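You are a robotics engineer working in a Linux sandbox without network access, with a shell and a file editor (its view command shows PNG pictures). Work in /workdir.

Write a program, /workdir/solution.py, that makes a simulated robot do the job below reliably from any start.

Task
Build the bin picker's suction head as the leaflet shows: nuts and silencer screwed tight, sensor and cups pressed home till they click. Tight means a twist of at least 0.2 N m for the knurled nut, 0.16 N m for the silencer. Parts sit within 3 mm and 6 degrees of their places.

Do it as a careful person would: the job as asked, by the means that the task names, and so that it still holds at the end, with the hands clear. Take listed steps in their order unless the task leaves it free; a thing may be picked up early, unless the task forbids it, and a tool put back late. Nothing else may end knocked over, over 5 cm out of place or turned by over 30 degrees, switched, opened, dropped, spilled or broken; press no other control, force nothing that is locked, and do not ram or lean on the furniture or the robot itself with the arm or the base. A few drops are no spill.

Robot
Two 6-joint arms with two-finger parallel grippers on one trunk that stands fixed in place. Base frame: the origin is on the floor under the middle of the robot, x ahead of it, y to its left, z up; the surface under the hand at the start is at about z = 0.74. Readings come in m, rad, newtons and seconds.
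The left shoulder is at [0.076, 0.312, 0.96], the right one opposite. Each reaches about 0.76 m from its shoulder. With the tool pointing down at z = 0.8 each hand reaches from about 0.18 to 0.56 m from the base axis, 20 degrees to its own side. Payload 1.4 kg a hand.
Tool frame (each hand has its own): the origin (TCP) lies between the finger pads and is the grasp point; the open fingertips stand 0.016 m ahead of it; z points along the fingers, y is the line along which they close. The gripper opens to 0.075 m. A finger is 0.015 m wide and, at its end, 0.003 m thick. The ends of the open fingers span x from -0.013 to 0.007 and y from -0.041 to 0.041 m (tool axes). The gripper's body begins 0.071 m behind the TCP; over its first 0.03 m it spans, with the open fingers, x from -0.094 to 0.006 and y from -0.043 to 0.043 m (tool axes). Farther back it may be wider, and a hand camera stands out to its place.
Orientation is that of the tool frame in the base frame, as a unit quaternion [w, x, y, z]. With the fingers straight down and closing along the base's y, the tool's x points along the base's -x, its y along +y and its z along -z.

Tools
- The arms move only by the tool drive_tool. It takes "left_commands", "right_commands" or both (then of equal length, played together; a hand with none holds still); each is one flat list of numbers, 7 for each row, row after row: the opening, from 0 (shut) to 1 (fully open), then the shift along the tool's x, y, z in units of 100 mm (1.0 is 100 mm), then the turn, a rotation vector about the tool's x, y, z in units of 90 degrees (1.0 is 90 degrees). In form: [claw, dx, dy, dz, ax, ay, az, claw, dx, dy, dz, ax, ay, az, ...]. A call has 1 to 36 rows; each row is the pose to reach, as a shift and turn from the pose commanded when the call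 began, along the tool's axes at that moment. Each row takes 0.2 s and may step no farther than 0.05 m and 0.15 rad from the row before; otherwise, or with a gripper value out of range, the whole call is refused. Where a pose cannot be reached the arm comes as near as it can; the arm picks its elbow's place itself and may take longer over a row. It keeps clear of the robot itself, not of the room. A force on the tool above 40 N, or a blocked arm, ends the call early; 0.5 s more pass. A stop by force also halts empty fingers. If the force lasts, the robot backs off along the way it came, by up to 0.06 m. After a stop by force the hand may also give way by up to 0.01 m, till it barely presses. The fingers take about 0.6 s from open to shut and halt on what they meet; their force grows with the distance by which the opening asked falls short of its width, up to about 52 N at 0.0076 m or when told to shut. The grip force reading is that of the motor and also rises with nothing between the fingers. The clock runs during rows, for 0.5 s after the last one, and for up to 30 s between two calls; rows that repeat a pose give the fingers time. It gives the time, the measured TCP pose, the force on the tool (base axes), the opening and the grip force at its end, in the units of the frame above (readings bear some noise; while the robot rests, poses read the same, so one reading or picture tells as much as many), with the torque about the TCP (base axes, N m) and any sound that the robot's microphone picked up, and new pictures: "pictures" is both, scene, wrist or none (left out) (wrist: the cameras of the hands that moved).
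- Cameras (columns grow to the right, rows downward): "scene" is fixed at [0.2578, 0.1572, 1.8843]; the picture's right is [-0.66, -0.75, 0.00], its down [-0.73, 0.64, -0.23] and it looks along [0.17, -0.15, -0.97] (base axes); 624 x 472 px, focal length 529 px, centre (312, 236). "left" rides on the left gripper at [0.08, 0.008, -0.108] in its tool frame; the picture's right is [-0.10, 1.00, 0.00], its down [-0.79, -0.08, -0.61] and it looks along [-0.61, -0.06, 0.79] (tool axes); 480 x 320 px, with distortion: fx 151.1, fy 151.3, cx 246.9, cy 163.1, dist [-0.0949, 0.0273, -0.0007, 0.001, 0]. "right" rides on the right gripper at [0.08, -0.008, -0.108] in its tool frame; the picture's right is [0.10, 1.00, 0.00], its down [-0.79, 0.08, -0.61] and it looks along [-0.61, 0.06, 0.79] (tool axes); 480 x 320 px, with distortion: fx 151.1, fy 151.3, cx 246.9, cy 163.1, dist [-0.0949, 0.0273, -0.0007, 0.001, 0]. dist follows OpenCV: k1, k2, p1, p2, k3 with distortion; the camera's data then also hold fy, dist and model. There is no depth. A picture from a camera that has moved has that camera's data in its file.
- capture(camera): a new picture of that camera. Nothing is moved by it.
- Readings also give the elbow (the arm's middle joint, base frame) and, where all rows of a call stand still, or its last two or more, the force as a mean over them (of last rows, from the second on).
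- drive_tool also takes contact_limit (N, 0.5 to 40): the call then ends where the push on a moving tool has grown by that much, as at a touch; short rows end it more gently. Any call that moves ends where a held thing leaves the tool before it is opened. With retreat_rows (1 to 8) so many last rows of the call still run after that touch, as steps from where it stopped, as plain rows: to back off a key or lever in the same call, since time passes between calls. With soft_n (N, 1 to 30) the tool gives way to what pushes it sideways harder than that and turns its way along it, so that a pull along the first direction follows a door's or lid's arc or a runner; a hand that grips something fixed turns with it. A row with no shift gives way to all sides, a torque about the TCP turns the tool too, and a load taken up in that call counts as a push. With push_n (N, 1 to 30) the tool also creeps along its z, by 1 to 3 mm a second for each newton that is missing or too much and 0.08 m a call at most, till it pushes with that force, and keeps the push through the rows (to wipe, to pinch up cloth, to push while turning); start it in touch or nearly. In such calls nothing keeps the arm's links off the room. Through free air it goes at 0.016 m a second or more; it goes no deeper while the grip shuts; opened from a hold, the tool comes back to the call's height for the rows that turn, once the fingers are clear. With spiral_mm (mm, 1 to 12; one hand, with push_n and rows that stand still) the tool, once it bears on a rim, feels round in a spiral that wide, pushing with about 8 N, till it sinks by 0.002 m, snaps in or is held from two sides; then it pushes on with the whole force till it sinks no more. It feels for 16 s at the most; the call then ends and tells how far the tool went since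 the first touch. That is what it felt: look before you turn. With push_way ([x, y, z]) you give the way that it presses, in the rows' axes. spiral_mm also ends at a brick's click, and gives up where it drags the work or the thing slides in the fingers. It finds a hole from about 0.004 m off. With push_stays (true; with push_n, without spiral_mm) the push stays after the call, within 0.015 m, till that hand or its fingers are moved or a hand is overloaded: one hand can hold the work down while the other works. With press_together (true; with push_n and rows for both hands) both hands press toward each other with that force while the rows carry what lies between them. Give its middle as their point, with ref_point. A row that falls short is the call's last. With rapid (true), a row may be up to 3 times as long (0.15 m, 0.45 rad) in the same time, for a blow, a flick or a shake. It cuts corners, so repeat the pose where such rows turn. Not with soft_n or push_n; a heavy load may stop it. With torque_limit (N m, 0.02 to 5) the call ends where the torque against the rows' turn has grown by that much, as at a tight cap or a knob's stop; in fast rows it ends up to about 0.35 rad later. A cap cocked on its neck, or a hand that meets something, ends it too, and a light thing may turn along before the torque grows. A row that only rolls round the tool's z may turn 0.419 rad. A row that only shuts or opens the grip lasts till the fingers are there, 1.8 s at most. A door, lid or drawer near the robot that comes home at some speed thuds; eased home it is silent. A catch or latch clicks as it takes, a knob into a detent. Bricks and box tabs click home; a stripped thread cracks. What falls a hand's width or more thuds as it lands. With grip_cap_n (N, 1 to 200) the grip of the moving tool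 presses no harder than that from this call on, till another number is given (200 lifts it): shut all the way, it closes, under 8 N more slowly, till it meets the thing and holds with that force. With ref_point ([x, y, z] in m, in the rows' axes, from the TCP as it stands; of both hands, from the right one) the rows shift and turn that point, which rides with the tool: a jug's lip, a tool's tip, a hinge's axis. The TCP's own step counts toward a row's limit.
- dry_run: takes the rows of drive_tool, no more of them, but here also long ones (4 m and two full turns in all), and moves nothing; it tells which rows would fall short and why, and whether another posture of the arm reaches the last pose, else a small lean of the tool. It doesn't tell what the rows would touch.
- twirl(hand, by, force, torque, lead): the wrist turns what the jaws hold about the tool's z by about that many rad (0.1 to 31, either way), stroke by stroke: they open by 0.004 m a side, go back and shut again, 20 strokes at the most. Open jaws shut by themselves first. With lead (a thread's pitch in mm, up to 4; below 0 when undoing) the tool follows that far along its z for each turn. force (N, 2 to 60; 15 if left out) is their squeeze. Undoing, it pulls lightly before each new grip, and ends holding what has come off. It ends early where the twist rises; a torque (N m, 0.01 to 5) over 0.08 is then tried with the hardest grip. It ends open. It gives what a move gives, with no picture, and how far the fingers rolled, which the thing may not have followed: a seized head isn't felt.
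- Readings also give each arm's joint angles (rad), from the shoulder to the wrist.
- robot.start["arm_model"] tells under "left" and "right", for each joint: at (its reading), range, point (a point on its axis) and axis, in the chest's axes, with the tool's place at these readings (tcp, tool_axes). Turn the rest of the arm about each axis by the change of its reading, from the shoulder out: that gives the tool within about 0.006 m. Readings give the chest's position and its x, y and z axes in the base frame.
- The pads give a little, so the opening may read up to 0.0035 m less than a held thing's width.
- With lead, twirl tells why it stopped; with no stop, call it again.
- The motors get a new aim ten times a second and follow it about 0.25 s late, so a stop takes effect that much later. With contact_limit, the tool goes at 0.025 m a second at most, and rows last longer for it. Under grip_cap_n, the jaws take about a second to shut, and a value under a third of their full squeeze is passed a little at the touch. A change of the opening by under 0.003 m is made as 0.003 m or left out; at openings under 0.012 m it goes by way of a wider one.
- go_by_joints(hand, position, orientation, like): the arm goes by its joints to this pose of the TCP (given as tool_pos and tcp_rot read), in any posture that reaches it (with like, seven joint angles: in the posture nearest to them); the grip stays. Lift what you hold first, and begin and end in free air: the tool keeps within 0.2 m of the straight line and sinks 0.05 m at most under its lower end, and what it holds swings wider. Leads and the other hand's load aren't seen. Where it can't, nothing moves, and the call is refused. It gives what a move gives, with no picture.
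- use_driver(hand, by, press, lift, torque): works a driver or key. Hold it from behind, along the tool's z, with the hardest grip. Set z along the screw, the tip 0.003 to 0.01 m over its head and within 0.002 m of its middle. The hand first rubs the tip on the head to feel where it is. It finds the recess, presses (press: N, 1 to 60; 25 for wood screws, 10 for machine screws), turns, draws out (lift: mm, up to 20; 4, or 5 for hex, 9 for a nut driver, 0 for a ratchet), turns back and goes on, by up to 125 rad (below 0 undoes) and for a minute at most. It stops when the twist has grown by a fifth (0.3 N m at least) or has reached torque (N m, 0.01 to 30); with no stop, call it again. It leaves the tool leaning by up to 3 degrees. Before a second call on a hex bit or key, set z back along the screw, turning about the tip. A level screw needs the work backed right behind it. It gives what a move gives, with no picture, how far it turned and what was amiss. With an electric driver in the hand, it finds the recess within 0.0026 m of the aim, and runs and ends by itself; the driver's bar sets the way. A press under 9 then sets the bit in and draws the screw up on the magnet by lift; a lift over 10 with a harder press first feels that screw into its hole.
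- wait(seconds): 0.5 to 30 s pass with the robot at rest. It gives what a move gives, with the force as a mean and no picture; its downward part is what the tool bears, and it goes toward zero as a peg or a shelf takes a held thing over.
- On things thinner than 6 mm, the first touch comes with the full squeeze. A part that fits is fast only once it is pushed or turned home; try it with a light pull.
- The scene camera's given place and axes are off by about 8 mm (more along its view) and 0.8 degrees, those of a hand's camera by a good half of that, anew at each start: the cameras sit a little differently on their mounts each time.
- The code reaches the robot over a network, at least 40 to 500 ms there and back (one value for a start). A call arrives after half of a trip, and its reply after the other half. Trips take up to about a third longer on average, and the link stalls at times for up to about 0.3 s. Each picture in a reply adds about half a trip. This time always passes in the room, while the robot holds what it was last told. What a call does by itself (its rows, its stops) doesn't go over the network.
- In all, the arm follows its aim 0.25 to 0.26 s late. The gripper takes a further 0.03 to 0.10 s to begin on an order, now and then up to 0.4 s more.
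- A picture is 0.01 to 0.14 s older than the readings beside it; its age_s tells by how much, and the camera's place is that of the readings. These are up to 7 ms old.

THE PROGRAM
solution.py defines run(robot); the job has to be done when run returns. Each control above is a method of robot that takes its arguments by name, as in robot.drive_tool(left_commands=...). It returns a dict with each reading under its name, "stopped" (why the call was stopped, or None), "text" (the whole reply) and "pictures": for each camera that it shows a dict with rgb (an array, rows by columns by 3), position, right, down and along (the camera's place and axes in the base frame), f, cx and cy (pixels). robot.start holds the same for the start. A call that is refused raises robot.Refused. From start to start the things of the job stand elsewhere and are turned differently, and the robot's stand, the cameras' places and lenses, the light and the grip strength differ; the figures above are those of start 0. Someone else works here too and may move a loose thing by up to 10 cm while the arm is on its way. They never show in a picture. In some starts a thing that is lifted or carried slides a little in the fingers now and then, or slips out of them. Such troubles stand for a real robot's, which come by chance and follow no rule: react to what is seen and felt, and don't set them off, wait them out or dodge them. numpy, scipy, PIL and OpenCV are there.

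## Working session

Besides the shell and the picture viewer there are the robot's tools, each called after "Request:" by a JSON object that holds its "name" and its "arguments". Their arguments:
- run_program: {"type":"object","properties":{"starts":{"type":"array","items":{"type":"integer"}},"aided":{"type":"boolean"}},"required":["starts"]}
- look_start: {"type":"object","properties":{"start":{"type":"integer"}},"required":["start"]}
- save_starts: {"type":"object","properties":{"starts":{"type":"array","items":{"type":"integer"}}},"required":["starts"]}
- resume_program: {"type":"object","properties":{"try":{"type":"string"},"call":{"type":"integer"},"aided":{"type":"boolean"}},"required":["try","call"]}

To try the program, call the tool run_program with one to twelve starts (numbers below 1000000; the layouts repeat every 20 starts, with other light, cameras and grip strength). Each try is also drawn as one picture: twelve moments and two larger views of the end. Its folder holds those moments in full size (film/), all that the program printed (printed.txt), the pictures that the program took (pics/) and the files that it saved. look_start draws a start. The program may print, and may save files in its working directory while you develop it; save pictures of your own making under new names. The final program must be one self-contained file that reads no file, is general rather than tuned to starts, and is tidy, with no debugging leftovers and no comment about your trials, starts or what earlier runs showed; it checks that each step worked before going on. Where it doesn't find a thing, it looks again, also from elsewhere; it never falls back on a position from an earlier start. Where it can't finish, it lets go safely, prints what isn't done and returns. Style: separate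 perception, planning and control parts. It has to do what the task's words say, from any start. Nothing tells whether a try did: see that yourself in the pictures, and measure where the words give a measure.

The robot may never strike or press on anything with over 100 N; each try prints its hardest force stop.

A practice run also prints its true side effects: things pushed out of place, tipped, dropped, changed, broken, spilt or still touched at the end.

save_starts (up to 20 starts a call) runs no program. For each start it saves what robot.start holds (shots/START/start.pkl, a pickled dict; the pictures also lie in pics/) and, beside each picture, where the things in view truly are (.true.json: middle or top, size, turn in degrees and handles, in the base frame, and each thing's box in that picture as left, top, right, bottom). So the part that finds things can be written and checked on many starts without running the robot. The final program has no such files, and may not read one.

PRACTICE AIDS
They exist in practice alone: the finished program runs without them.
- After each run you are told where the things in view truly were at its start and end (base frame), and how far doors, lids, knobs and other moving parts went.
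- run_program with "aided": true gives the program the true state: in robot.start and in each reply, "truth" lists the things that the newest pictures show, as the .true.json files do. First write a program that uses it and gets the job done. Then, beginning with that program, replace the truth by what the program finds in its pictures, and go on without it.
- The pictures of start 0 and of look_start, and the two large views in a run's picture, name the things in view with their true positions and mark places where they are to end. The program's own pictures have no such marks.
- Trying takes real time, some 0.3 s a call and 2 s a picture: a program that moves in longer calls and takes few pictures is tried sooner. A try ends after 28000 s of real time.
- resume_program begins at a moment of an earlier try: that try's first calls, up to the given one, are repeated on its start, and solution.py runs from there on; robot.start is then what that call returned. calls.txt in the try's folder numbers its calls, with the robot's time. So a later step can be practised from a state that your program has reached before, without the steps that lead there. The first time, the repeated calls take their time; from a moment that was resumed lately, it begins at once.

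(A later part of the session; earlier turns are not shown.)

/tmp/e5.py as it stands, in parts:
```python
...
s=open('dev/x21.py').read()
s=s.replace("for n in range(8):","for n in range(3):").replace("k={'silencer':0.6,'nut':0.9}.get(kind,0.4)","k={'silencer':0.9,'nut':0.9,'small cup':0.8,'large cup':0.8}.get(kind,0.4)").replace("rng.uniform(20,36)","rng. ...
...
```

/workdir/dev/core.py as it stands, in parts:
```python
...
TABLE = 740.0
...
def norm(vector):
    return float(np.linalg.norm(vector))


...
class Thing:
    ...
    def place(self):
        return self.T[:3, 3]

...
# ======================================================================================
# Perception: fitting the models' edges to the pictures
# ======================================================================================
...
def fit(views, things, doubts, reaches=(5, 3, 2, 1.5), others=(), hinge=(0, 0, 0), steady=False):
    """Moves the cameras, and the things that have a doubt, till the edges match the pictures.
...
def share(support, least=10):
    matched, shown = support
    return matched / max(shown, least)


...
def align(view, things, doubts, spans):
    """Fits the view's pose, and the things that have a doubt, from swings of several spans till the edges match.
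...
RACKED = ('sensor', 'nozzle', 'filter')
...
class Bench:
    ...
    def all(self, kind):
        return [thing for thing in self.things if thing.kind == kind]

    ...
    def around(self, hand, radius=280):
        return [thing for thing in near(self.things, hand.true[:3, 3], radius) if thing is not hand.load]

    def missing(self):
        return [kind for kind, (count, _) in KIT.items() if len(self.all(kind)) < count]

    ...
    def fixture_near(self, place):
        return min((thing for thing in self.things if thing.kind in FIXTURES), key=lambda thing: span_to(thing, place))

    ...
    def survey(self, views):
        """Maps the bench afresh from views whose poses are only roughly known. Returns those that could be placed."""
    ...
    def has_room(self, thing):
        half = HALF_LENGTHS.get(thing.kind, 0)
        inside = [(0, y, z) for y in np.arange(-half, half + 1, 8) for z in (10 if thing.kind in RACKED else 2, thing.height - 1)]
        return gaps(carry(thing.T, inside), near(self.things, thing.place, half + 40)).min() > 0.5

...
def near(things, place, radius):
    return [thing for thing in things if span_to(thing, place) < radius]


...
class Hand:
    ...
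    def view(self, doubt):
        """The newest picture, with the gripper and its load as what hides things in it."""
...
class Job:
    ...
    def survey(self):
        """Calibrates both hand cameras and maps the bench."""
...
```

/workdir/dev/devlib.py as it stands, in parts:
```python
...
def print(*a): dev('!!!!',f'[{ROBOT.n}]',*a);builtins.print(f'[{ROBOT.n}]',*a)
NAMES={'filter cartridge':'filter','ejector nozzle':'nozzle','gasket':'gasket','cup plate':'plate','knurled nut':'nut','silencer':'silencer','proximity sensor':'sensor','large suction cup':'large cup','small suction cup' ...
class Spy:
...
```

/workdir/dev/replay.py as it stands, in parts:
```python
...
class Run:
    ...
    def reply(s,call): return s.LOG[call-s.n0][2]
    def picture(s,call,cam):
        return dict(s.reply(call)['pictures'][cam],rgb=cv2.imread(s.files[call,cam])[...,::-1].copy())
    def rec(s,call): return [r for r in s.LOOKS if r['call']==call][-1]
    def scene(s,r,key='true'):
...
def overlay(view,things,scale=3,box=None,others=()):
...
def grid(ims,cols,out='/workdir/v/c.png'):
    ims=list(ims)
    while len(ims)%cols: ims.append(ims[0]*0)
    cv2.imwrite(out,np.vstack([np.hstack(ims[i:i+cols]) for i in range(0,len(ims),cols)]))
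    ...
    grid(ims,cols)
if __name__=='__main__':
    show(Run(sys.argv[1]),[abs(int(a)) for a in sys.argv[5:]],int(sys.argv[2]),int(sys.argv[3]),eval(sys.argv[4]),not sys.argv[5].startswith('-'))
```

```bash
cd /workdir/dev && export OMP_NUM_THREADS=1 OPENBLAS_NUM_THREADS=1 && cat > u3.py <<'EOF'
from replay import *
R=Run('046_start136');ims=[]
for n in (420,421):
    r=R.rec(n);b,h,l=R.scene(r,'pred')
    anchor=b.fixture_near(next((t.place for t in l),h.true[:3,3]));things=[t for t in b.things if t is anchor or t in l or t in b.around(h)]
    doubts={t:(2,2,0,0,0,0.01*t.long) for t in things if t is not anchor}|l
    v=h.view((4,4,4,0.02,0.02,0.02));q,s,f=align(v,things,doubts,(0,));print(n,q,{t.kind:c for t,c in s.items() if c[1]})
    for t in things: t.T=f[t]
    ims.append(overlay(v,things,2))
R=Run('046_start134')
for n in (20,24):
    r=R.rec(n);b,h,l=R.scene(r);ims.append(overlay(h.view((0,)*6),b.things,2))
grid(ims,2)
EOF
python3 u3.py; grep -E "SURVEY" ../runs/046_start134/dev.txt; head -12 ../runs/046_start134/dev.txt | cut -c1-150
```

```text
420 0.0 {'manifold': (11, 50), 'large cup': (29, 34), 'tray': (74, 75)}
421 0.0 {'manifold': (34, 107), 'tray': (88, 96)}
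SURVEY [566.0 52.4 740.0] 0.2 gasket[-0.2 -2.3] plate[-0.2 0.3] large cup[-0.8 -0.3] large cup[-0.9 -0.5] small cup[-1.0 0.6] small cup[0.3 -0.8] sensor[0.7 -3.0] nozzle[0.0 -2.0] filter[-0.0 -1.8] filter[-0.1 -2.2] filter[-0.0 -2.4] filter[-18.1 654.0] silencer[0.1 -1.3] nut[0.2 -0.5] nut[0.0 -0.4]
[5] l move w=74.9 F=[4.2 2.1 0.3] Mz=0.03 off=[0.5 -0.7 0.8] [0.3 -0.1 0.1]
SURVEY [566.0 52.4 740.0] 0.2 gasket[-0.2 -2.3] plate[-0.2 0.3] large cup[-0.8 -0.3] large cup[-0.9 -0.5] small cup[-1.0 0.6] small cup[0.3 -0.8] sens
######## fit ('nozzle', 160) call 7 t=20 cpu=18 real=90
---- pick nozzle [477.4 -221.4 744.0] l c=3.2 ln=51 h=-51>[-10]
[8] r move w=74.9 F=[1.8 -0.6 0.3] Mz=-0.03 off=[-1.7 0.1 -0.6] [-0.1 0.3 -0.0]
[9] l move q=0.93 sur=[1.6 0.3 -5.5] nozzle:0.63 w=26.2 F=[-1.7 0.7 1.1] Mz=0.02 off=[-1.2 1.3 -8.2] [0.9 0.2 -0.0] TRUE=[ 476 -222  764] 0/-90 e-t=[-
[10] l settle q=0.92 sur=[2.2 1.6 -0.2] nozzle:0.50 w=26.2 F=[-0.8 -0.1 1.3] Mz=0.01 off=[0.9 1.6 -1.5] [0.1 0.2 -0.2] TRUE=[ 476 -222  764] 0/-90 e-t
[11] l settle q=1.00 sur=[0.9 0.6 -0.3] nozzle:0.57 w=26.2 F=[3.7 -4.7 1.0] Mz=0.01 off=[2.0 0.5 0.2] [-0.0 -0.0 -0.0] TRUE=[ 476 -222  764] 0/-90 e-t
[12] l settle q=1.00 sur=[0.7 0.5 -0.5] nozzle:0.57 w=26.2 F=[2.7 -1.7 -1.5] Mz=-0.02 off=[0.1 2.6 -4.6] [0.3 0.2 -0.1] TRUE=[ 476 -222  764] 0/-90 e-
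[13] l settle q=1.00 sur=[0.4 -0.0 -0.0] nozzle:0.64 w=26.2 F=[-0.7 1.3 -0.3] Mz=-0.04 off=[0.7 0.2 0.3] [0.1 0.1 -0.1] TRUE=[ 476 -222  764] 0/-90 e-
[14] l pick q=1.00 sur=[-0.0 -0.2 -0.1] nozzle:0.52 w=11.4 F=[0.2 0.2 -0.2] Mz=-0.03 TRUE=[ 475 -222  764] 1/-90 e-t=[0.7 -2.4 -0.3]
[15] l move q=0.91 sur=[-0.8 -0.1 -0.1]  w=11.4 F=[-0.4 0.1 0.3] Mz=-0.01 off=[-4.7 -0.9 -2.3] [-0.5 0.1 -0.2] TRUE=[561 208 849] 1/-49 e-t=[-0.3 0.4 
```

View /workdir/v/c.png

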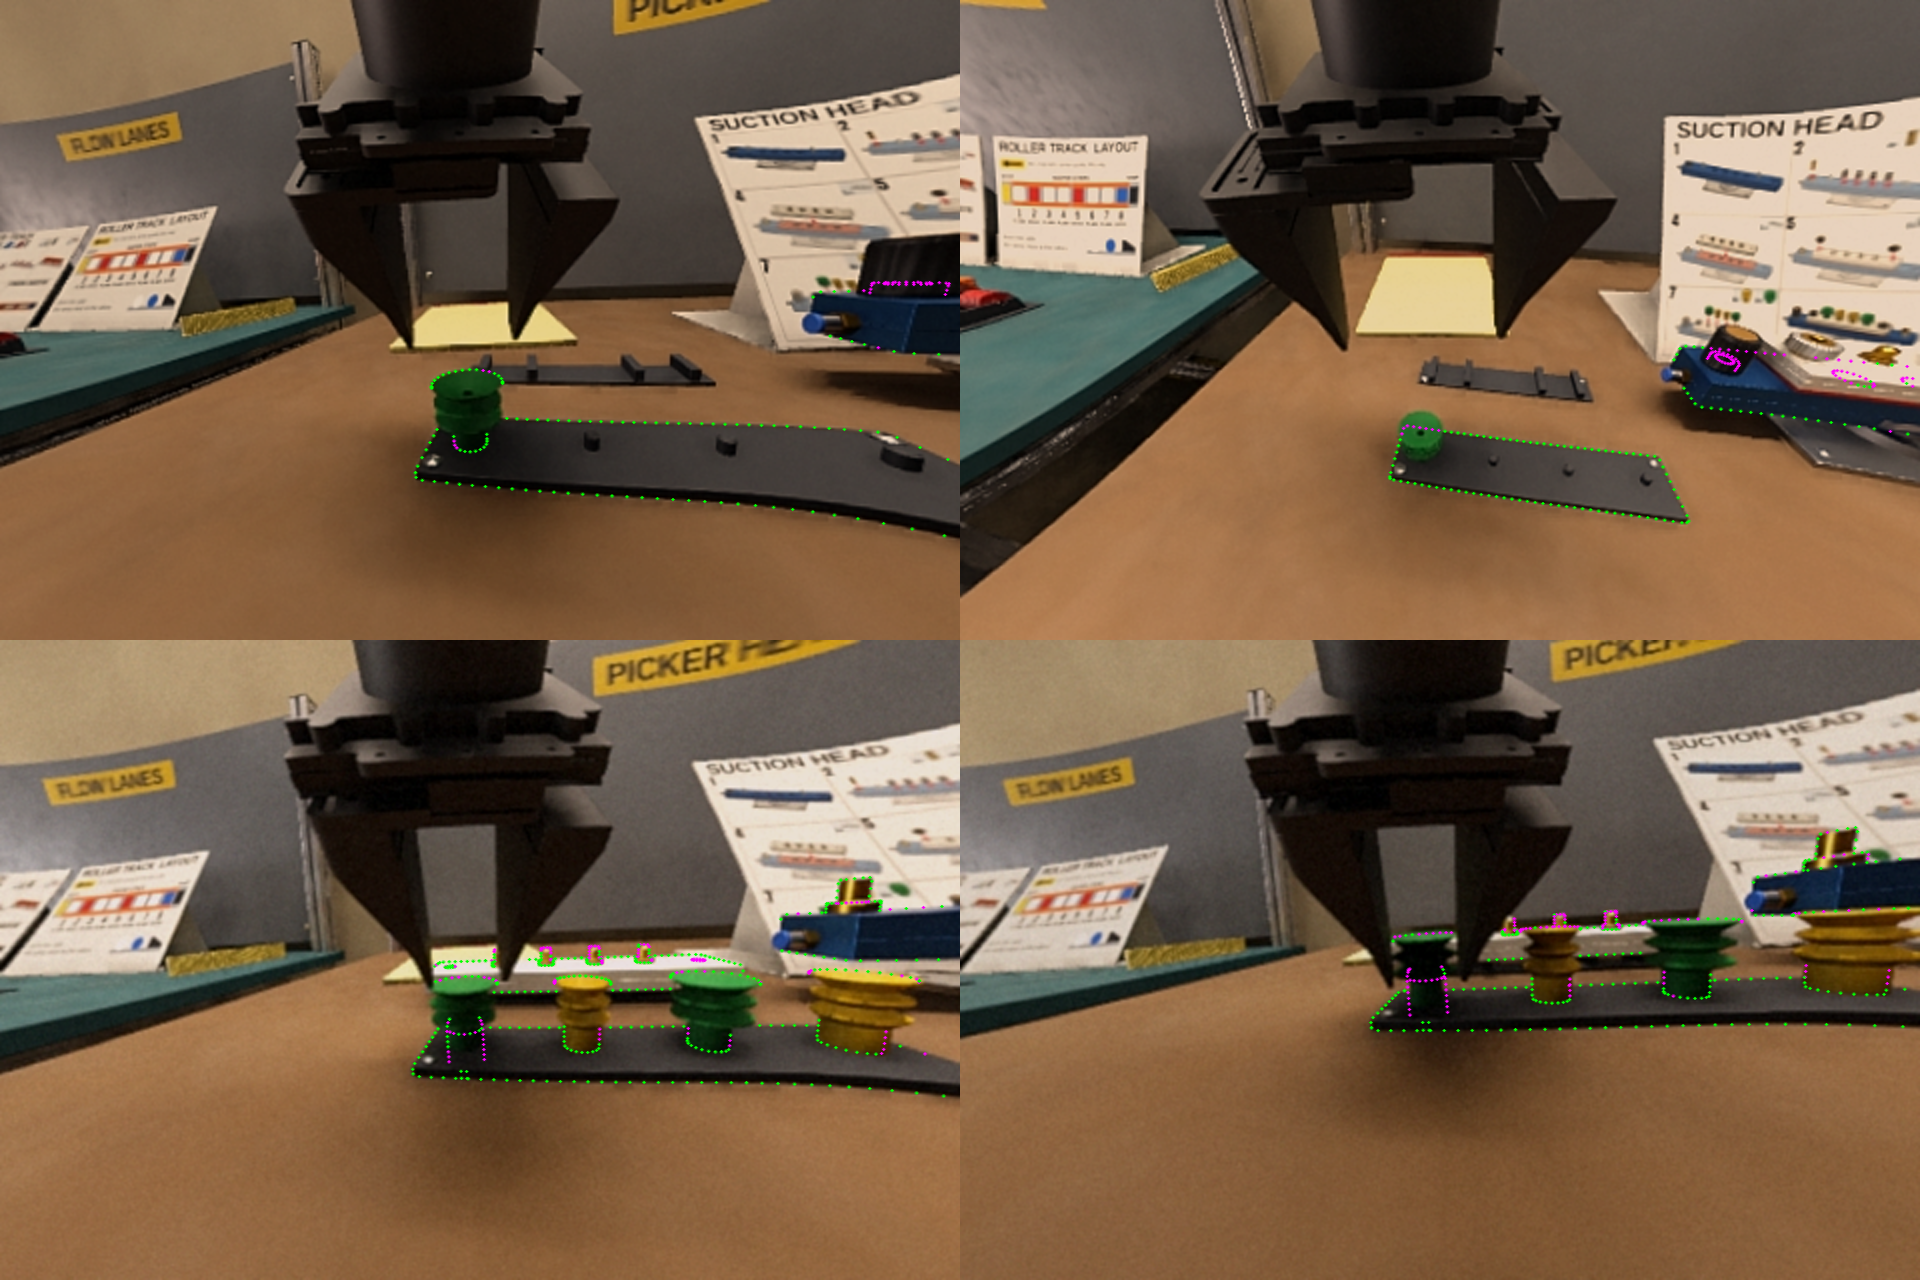

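```bash
cd /workdir/dev && export OMP_NUM_THREADS=1 OPENBLAS_NUM_THREADS=1 && cat > u4.py <<'EOF'
from replay import *
import core,re,time
class Done(Exception): pass
class Fake:
    Refused=KeyError
    def __init__(s,R): s.R=R;s.n=0;s.start=s.rep(0)
    def rep(s,n):
        r=dict(s.R.reply(n));r['pictures']={c:s.R.picture(n,c) for c in r.get('pictures',{}) if (n,c) in s.R.files};return r
    def drive_tool(s,**k):
        s.n+=1;return s.rep(s.n)
OUT=[]
def confirm(self,kind,guesses,views):
    found,tried=[],[]
    for score,T in guesses:
        thing,slotted=Thing(kind,T),kind in RACKED and T[2,3]>TABLE+2
        doubt,reaches=(((15,15,0,0,0,0.05),(8,5,3,2,1.5)) if thing.long else ((1,1,0,0,0,0),(2,1.5)) if slotted else ((6,6,0,0,0,0),(4,2.5,1.5)))
        if self.has_room(thing) and all(norm(thing.place-place)>5+10*thing.long for place in tried):
            tried.append(thing.place)
            support=fit(views,[thing],{thing:doubt},reaches,near(self.things,thing.place,200),steady=True)
            tried.append(thing.place);shown=share(support[thing],150 if thing.long else 35)
            OUT.append((kind,slotted,score,shown,support[thing],thing.place.copy(),[fit([v],[thing],{},(1.5,),near(self.things,thing.place,200),steady=True)[thing] for v in views] if False else None))
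            if shown>0.5 and (thing.long or shown+score>1.05): found.append((shown+score,thing))
    return [thing for _,thing in sorted(found,key=lambda pair:-pair[0])]
NAMES={'filter cartridge':'filter','ejector nozzle':'nozzle','gasket':'gasket','cup plate':'plate','knurled nut':'nut','silencer':'silencer','proximity sensor':'sensor','large suction cup':'large cup','small suction cup':'small cup'}
if __name__=='__main__':
    Bench.confirm=confirm;Job.search=lambda s,p=None:None;ALL=[]
    for d in sys.argv[2:]:
        R=Run(d);job=Job(Fake(R));OUT.clear();job.survey();tr=R.reply(0)['truth']
        for n in range(1,8): tr=tr+(R.reply(n).get('truth') or [])
        for k,sl,sc,sh,su,p,_ in OUT:
            ds=[norm(np.array(t['centre'][:2])*1e3-p[:2]) for t in tr if NAMES.get(t['name'])==k]
            if ds: ALL.append((d,k,sl,sc,sh,su,p,min(ds)<15))
        print(d,job.bench.missing(),flush=True)
    pickle.dump(ALL,open(sys.argv[1],'wb'))
EOF
(python3 u4.py /tmp/a.pkl $(cd ../runs; ls -d 046_* 033_*) > /tmp/a.txt 2>&1 &) ; python3 u4.py /tmp/b.pkl $(cd ../runs; ls -d 041_* 032_*) > /tmp/b.txt 2>&1; sleep 45; grep -v "\[\]" /tmp/a.txt /tmp/b.txt | tail; cat > u5.py <<'EOF'
import pickle,numpy as np
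A=pickle.load(open('/tmp/a.pkl','rb'))+pickle.load(open('/tmp/b.pkl','rb'))
for k in sorted({a[1] for a in A}):
  for sl in (True,False):
    for tr in (True,False):
        B=[a for a in A if a[1]==k and a[2]==sl and a[7]==tr]
        if tr: B=[max([c for c in B if c[0]==b[0] and np.linalg.norm(c[6]-b[6])<25],key=lambda c:c[4]+c[3]) for b in B];B=list({id(b):b for b in B}.values())
        B.sort(key=lambda a:a[4]*(1 if tr else -1))
        if B: print(k,'slot' if sl else 'table',tr,len(B),f'med {np.median([b[4] for b in B]):.2f}',' '.join(f'{b[4]:.2f}+{b[3]:.2f}({b[0][-3:]})' for b in B[:5]))
EOF
python3 u5.py
```

```text
/tmp/a.txt:033_start5 ['nut']
/tmp/b.txt:032_start5 ['nut']
/tmp/b.txt:032_start85 ['nut']
/tmp/b.txt:041_start124 ['filter']
/tmp/b.txt:041_start125 ['nut']
filter slot True 184 med 0.64 0.49+0.60(rt5) 0.49+0.60(124) 0.49+0.60(134) 0.52+0.60(133) 0.52+0.60(108)
filter table False 274 med 0.22 0.55+0.62(134) 0.51+0.59(rt5) 0.46+0.62(111) 0.43+0.61(rt5) 0.40+0.63(124)
gasket table True 44 med 0.92 0.79+0.80(134) 0.80+0.81(121) 0.81+0.76(136) 0.81+0.84(126) 0.82+0.84(124)
gasket table False 505 med 0.06 0.84+0.81(119) 0.82+0.72(139) 0.69+0.49(123) 0.67+0.41(127) 0.67+0.39(141)
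large cup table True 90 med 0.78 0.62+0.93(140) 0.62+0.96(101) 0.64+0.95(128) 0.66+0.89(135) 0.67+0.96(134)
large cup table False 1151 med 0.03 0.80+0.74(112) 0.66+0.73(112) 0.63+0.55(112) 0.56+0.17(142) 0.54+0.14(137)
nozzle slot True 46 med 0.79 0.68+0.60(rt5) 0.69+0.60(rt5) 0.73+0.60(123) 0.73+0.60(102) 0.74+0.60(134)
nozzle slot False 184 med 0.20 0.34+0.60(140) 0.32+0.60(123) 0.31+0.60(107) 0.30+0.60(137) 0.29+0.60(140)
nut table True 88 med 0.80 0.55+0.95(111) 0.58+0.54(103) 0.65+0.70(123) 0.65+0.92(111) 0.66+0.88(123)
nut table False 972 med 0.16 0.51+0.27(112) 0.51+0.13(136) 0.46+0.27(130) 0.46+0.22(132) 0.46+0.24(129)
plate table True 43 med 0.85 0.70+0.81(103) 0.70+0.86(124) 0.72+0.62(102) 0.74+0.66(122) 0.74+0.72(139)
plate table False 567 med 0.11 0.79+0.47(110) 0.73+0.64(116) 0.69+0.56(121) 0.69+0.62(142) 0.68+0.55(140)
sensor slot True 46 med 0.78 0.59+0.60(100) 0.63+0.60(136) 0.67+0.60(135) 0.68+0.60(123) 0.70+0.60(130)
sensor slot False 230 med 0.03 0.29+0.60(135) 0.28+0.60(123) 0.28+0.60(134) 0.28+0.60(t85) 0.27+0.60(115)
silencer table True 46 med 0.90 0.62+0.59(126) 0.65+0.73(111) 0.69+0.67(106) 0.70+0.65(132) 0.73+0.66(112)
silencer table False 291 med 0.19 0.38+0.55(118) 0.34+0.54(134) 0.33+0.69(102) 0.32+0.51(112) 0.30+0.63(107)
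small cup table True 91 med 0.84 0.68+0.88(127) 0.70+0.83(116) 0.70+0.93(134) 0.71+0.86(113) 0.71+0.84(120)
small cup table False 1037 med 0.09 0.71+0.62(112) 0.54+0.46(112) 0.51+0.18(101) 0.49+0.42(137) 0.48+0.42(142)
```

```bash
cd /workdir; ls; wc -l src/*; cat ed.py; cat build.py
```

```text
build.py
crop.py
dev
e1.py
ed.py
kin.py
mont.py
pics
runs
sc.py
sheet.py
shots
solution.py
src
src_v1
src_v2
src_v3
src_v4
src_v5
start0
tr.py
v
  106 src/a_geometry.py
  258 src/b_models.py
  267 src/c_tracking.py
  250 src/d_bench.py
  300 src/e_planning.py
  128 src/f_control.py
  580 src/g_job.py
 1889 total
def sub(f,a,b,n=1):
    p='/workdir/src/'+[x for x in __import__('os').listdir('/workdir/src') if x.startswith(f+'_')][0]
    s=open(p).read();assert s.count(a)>=1,(f,a[:60]);assert n==0 or s.count(a)==n,(f,s.count(a),a[:60]);open(p,'w').write(s.replace(a,b))
def cut(f,a,b):
    p='/workdir/src/'+[x for x in __import__('os').listdir('/workdir/src') if x.startswith(f+'_')][0]
    s=open(p).read();i=s.index(a);j=s.index(b,i) if b else len(s);open(p,'w').write(s[:i]+s[j:]);return s[i:j]
def put(f,a,b,new):
    p='/workdir/src/'+[x for x in __import__('os').listdir('/workdir/src') if x.startswith(f+'_')][0]
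    s=open(p).read();i=s.index(a);j=s.index(b,i) if b else len(s);open(p,'w').write(s[:i]+new+s[j:])
import sys,glob,os
os.chdir('/workdir')
parts=[open(f).read() for f in sorted(glob.glob('src/[a-z]_*.py'))]
core=''.join(parts).rstrip('\n')+'\n'
open('dev/core.py','w').write(core)
tail=''.join('\n\n'+open(f'dev/{t}.py').read() for t in sys.argv[1:])
open('solution.py','w').write(core+tail)
compile(core+tail,'solution.py','exec');print(len(core.splitlines()),'lines',sys.argv[1:])
```

```bash
cd /workdir; cat src/d_bench.py
```

```text
# ======================================================================================
# Perception: what is known of the bench
# ======================================================================================

# How many of each kind there are and how high over the table they are kept, in the order in which they are sought.
KIT = {'manifold': (1, 0), 'gasket': (1, 14), 'plate': (1, 14), 'large cup': (2, 6), 'small cup': (2, 6),
       'rack': (1, 0), 'tray': (1, 0), 'sensor': (1, 4), 'nozzle': (1, 4), 'filter': (4, 4),
       'silencer': (1, 0), 'nut': (2, 0)}
RACKED = ('sensor', 'nozzle', 'filter')
CUPS = ('large cup', 'small cup')
REVERSIBLE = ('filter',)    # the kinds whose ends are alike


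class Bench:
    def __init__(self):
        self.things, self.last_view = [], None
        self.dropped = {}       # the kinds of which one may have fallen over, and about where
        self.phantoms = []      # the fallen things that were not there when the hand came for them

    def all(self, kind):
        return [thing for thing in self.things if thing.kind == kind]

    def one(self, kind):
        return self.all(kind)[0]

    def others(self, thing):
        return [other for other in self.things if other is not thing]

    def around(self, hand, radius=280):
        return [thing for thing in near(self.things, hand.true[:3, 3], radius) if thing is not hand.load]

    def missing(self):
        return [kind for kind, (count, _) in KIT.items() if len(self.all(kind)) < count]

    def mapped(self):
        return all(self.all(kind) for kind in FIXTURES)

    def fixture_near(self, place):
        return min((thing for thing in self.things if thing.kind in FIXTURES), key=lambda thing: span_to(thing, place))

    # ---- finding ---------------------------------------------------------------------

    def survey(self, views):
        """Maps the bench afresh from views whose poses are only roughly known. Returns those that could be placed."""
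        self.things = []
        if not self.find_manifold(views):
            return []
        for slack, kinds in ((0.08, ()), (0.2, ('gasket', 'plate')), (0.3, KIT)):
            qualities = [align(view, self.things, {}, (0.1, 0.2, 0))[0] for view in views]
            placed = [view for view, quality in zip(views, qualities) if quality > max(max(qualities) - slack, 0.4)]
            self.refine(placed)
            self.seek(placed, kinds)
        self.refine(placed)
        self.seek(placed)
        return placed

    def find_manifold(self, views):
        guesses = [(score, view, T) for view in views for score, T in Chart(view).guesses('manifold', TABLE, 1) if score > 0.4]
        if not guesses:
            return False
        best = yaw_of(max(guesses, key=lambda guess: guess[0])[2])
        place = np.median([T[:3, 3] for _, _, T in guesses], axis=0)
        yaw = best + np.median([wrap(2 * (yaw_of(T) - best)) / 2 for _, _, T in guesses])
        ways = [Thing('manifold', pose(place, rot(UP * (yaw + turn)))) for turn in (0, np.pi)]
        qualities = [np.mean([align(view, [thing], {}, (0.1, 0.2))[0] for _, view, _ in guesses]) for thing in ways]
        if max(qualities) > 0.4:
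            self.things.append(ways[int(np.argmax(qualities))])
        return bool(self.things)

    def refine(self, views):
        """Fits all cameras and things to all the views at once."""
        if views:
            fit(views, self.things, {thing: (20, 20, 0, 0, 0, 0.1 * thing.long) for thing in self.things}, (3, 2, 1.5, 1.5))

    def seek(self, views, kinds=KIT):
        """Adds the missing things that the views show."""
        kinds = [kind for kind in self.missing() if kind in kinds]
        bulky = [thing for thing in self.things if thing.kind in ('manifold', 'gasket', 'plate')]
        charts = [Chart(view, bulky) for view in views if kinds]
        for kind in kinds:
            for guesses in self.guesses(kind, charts):
                for thing in self.confirm(kind, guesses, views):
                    if kind in self.missing() and self.has_room(thing):
                        self.things.append(thing)
                if kind not in self.missing():
                    break
            if views and kind in self.missing() and kind in self.dropped and kind in FALLEN:
                self.seek_fallen(kind, views[-1])
        for cup in (thing for thing in self.things if thing.kind in CUPS and not (thing.fitted or thing.fallen)):
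            if any(span_to(tray, cup.place) > 30 for tray in self.all('tray')):
                cup.T = shifted(cup.T, UP * (TABLE - cup.place[2]))

    def guesses(self, kind, charts):
        """Lists of scores and poses: first for where such a thing is kept, then for the bare table."""
        count, floor = KIT[kind]
        if kind in RACKED:
            yield [(0.6, rack.T @ pose((0, y, floor))) for rack in self.all('rack') for y in RACK_SLOTS]
        for floor in [0] if kind in RACKED else [floor, 0] if kind in ('gasket', 'plate') else [floor]:
            found = [guess for chart in charts for guess in chart.guesses(kind, TABLE + floor, 2 + 3 * count)]
            yield sorted(found, key=lambda guess: -guess[0])

    def has_room(self, thing):
        half = HALF_LENGTHS.get(thing.kind, 0)
        inside = [(0, y, z) for y in np.arange(-half, half + 1, 8) for z in (10 if thing.kind in RACKED else 2, thing.height - 1)]
        return gaps(carry(thing.T, inside), near(self.things, thing.place, half + 40)).min() > 0.5

    def confirm(self, kind, guesses, views):
        """The things whose colours and edges the views show at or near the guessed poses, the clearest first."""
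        found, tried = [], []
        for score, T in guesses:
            thing, slotted = Thing(kind, T), kind in RACKED and T[2, 3] > TABLE + 2
            doubt, reaches = (((15, 15, 0, 0, 0, 0.05), (8, 5, 3, 2, 1.5)) if thing.long else
                              ((1, 1, 0, 0, 0, 0), (2, 1.5)) if slotted else ((6, 6, 0, 0, 0, 0), (4, 2.5, 1.5)))
            if self.has_room(thing) and all(norm(thing.place - place) > 5 + 10 * thing.long for place in tried):
                tried.append(thing.place)
                support = fit(views, [thing], {thing: doubt}, reaches, near(self.things, thing.place, 200), steady=True)
                tried.append(thing.place)
                shown = share(support[thing], 150 if thing.long else 35)
                if shown > 0.5 and (thing.long or shown + score > 1.05):
                    found.append((shown + score, thing))
        return [thing for _, thing in sorted(found, key=lambda pair: -pair[0])]

    # ---- things that have fallen over ------------------------------------------------

    def suspect_fall(self, place):
        """Widens the search: what is still missing may have fallen over near the place."""
        self.phantoms = []
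        for kind in self.missing() if place is not None else ():
            self.dropped.setdefault(kind, place)

    def clearance(self, thing):
        """How high a round thing is over the table and the flat fixtures."""
        points = carry(thing.T, np.outer(np.linspace(0, thing.height, 9), UP))
        floor = np.zeros(len(points))
        for fixture in (other for other in self.things if other.kind in FIXTURES):
            local = carry(inverse(fixture.T), points)[:, :2]
            for block in (shape for shape in fixture.shapes if isinstance(shape, Block) and shape.top < 15):
                floor = np.maximum(floor, block.top * ((local > block.low[:2]) & (local < block.high[:2])).all(1))
        return (points[:, 2] - TABLE - floor).min() - thing.radius * np.sin(tilt_of(thing.T))

    def bring_down(self, thing, way=-UP):
        """Moves the thing along the way till it rests on what is under it."""
        for _ in range(2):
            thing.T = shifted(thing.T, way * self.clearance(thing) / -way[2])
        return thing

    def ways_to_lie(self, kind, point, level, eye, first_yaw=0.0):
        """Such a thing in each attitude in which it can rest, with that level of its axis on the line of sight to the point."""
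        def lying(yaw, tilt):
            axes = rot(UP * yaw) @ rot([0, tilt * DEG, 0])
            return self.bring_down(Thing(kind, pose(point - level * axes[:, 2], axes), tilt > 0), point - eye)

        found = [lying(0, 0)] + [lying(0, 180)] * (kind not in REVERSIBLE)
        for yaw in first_yaw + np.arange(0, 360, 30) * DEG:
            options = [lying(yaw, tilt) for tilt in (64, 77, 90, 103, 116)]
            found += [thing for thing in options if thing.middle[2] < min(other.middle[2] for other in options) + 1]
        return found

    def let_settle(self, thing):
        """Gives a thing that has been let go the nearest attitude in which it can rest."""
        options = self.ways_to_lie(thing.kind, thing.middle, thing.height / 2, thing.middle + UP, np.arctan2(*thing.axis[1::-1]))
        thing.become(max(options, key=lambda other: other.axis @ thing.axis))

    def can_lie(self, thing, others):
        """Whether the other things leave it room, and it is not one that turned out to be a phantom."""
        core = min(thing.radius, thing.height / 2)
        points = carry(thing.T, np.outer(np.linspace(core, thing.height - core, 3), UP))
        return (gaps(points, near(others, thing.middle, 70)).min() > 0.65 * core
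                and all(norm(thing.middle - other.middle) > 8 for other in self.phantoms))

    def fit_attitude(self, options, view, others):
        """How well the view shows the one of the things that suits it best, and that thing."""
        found = []
        for thing in options:
            doubt = (6, 6, 0.8, *np.array([0.04, 0.04, 0.3]) * thing.fallen)
            for reaches in ((6, 4), (2.5, 1.5)):
                support = fit([view], [thing], {thing: doubt}, reaches, others, (0, 0, thing.height / 2), steady=True)
                self.bring_down(thing, thing.middle - view.eye)
            found.append((share(support[thing], 35) * self.can_lie(thing, others), thing))
        return max(found, key=lambda pair: pair[0])

    def seek_fallen(self, kind, view):
        """Adds the best match that the view holds for such a thing, the more readily the nearer to where it was dropped."""
        colour, _, _, height = FALLEN_PATCHES[kind]
        chart, found = Chart(view, [thing for thing in self.things if PATCHES[thing.kind][0] == colour]), []
        for score, T in chart.guesses(kind, TABLE, 8, fallen=True):
            point = T[:3, 3] + UP * height
            merit = score - min(norm((point - self.dropped[kind])[:2]) / 700, 0.3)
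            if merit > 0.15:
                level = 41 if kind == 'sensor' else Thing(kind, T).height / 2
                shown, thing = self.fit_attitude(self.ways_to_lie(kind, point, level, view.eye), view, near(self.things, point, 200))
                if shown > 0.5 and shown + merit > 0.95:
                    found.append((2 * shown + merit, thing))
        self.things += [thing for _, thing in sorted(found, key=lambda pair: -pair[0])[:1]]

    def rests_otherwise(self, hand, thing, shown):
        """Whether the hand's newest picture shows a dropped thing better in another attitude, which it is then given."""
        view = self.last_view
        if thing.fitted or thing.kind not in self.dropped or thing.kind not in FALLEN or view.picture is not hand.picture:
            return False
        options = self.ways_to_lie(thing.kind, thing.middle, thing.height / 2, view.eye)
        better, other = self.fit_attitude(options, view, near(self.others(thing), thing.place, 200))
        agree = abs(other.axis @ thing.axis) if thing.kind in REVERSIBLE else other.axis @ thing.axis
        if agree > 0.96 or better < max(shown + 0.05, 0.5):
            return False
        thing.become(other)
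        return True

    # ---- tracking --------------------------------------------------------------------

    def look(self, hand, loose=None):
        """Finds from its newest picture where the hand is, measured from the nearest fixture.

        The things in loose (with their doubts) are located afresh. Returns how well each thing showed,
        or nothing if the picture is not recognised.
        """
        loose = loose or {}
        anchor = self.fixture_near(next((thing.place for thing in loose), hand.true[:3, 3]))
        things = [thing for thing in self.things if thing is anchor or thing in loose or thing in self.around(hand)]
        doubts = {thing: (2, 2, 0, 0, 0, 0.01 * thing.long) for thing in things
                  if thing is not anchor and not (thing.fitted and anchor.kind == 'manifold')} | loose
        view = hand.view((4, 4, 4, 0.02, 0.02, 0.02))
        quality, support, found = align(view, things, doubts, (0, 0.05, 0.12))
        if quality < 0.56:
            return {}
        hand.seen_at(view)
        self.last_view = view
        for thing in loose:
            if share(support[thing]) > 0.4:
                thing.T = found[thing]
        return {thing: share(counts) for thing, counts in support.items()}

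    def hides(self, hand, thing):
        """Whether other things keep the hand's camera from seeing this one."""
        return len(Edges(hand.view((0,) * 6), [thing], self.others(thing)).points) < 10

    def inspect_load(self, hand, doubt, slide=0.0, reaches=(3, 2, 1.5)):
        """Finds from its newest picture how the load lies in the fingers. Returns how well it showed, and that.

        The doubt is along the hand's heading, along its jaws and upward, about a pose that has slid down by so much.
        """
        frame = inverse(pose(hand.true[:3, 3], rot(UP * yaw_of(hand.true))))
        load, *others = (Thing(thing.kind, frame @ thing.T, thing.fallen) for thing in [hand.load, *self.around(hand)])
        load.T = shifted(load.T, -UP * slide)
        view = View(hand.picture, frame @ hand.true @ hand.mount, gain=hand.gain,
                    riders=[(gripper_solids(hand.width), inverse(hand.mount))])
        support = fit([view], [load], {load: doubt}, reaches, others, carry(inverse(hand.grip), PINCH))
        return share(support[load]), inverse(frame @ hand.true) @ load.T
```

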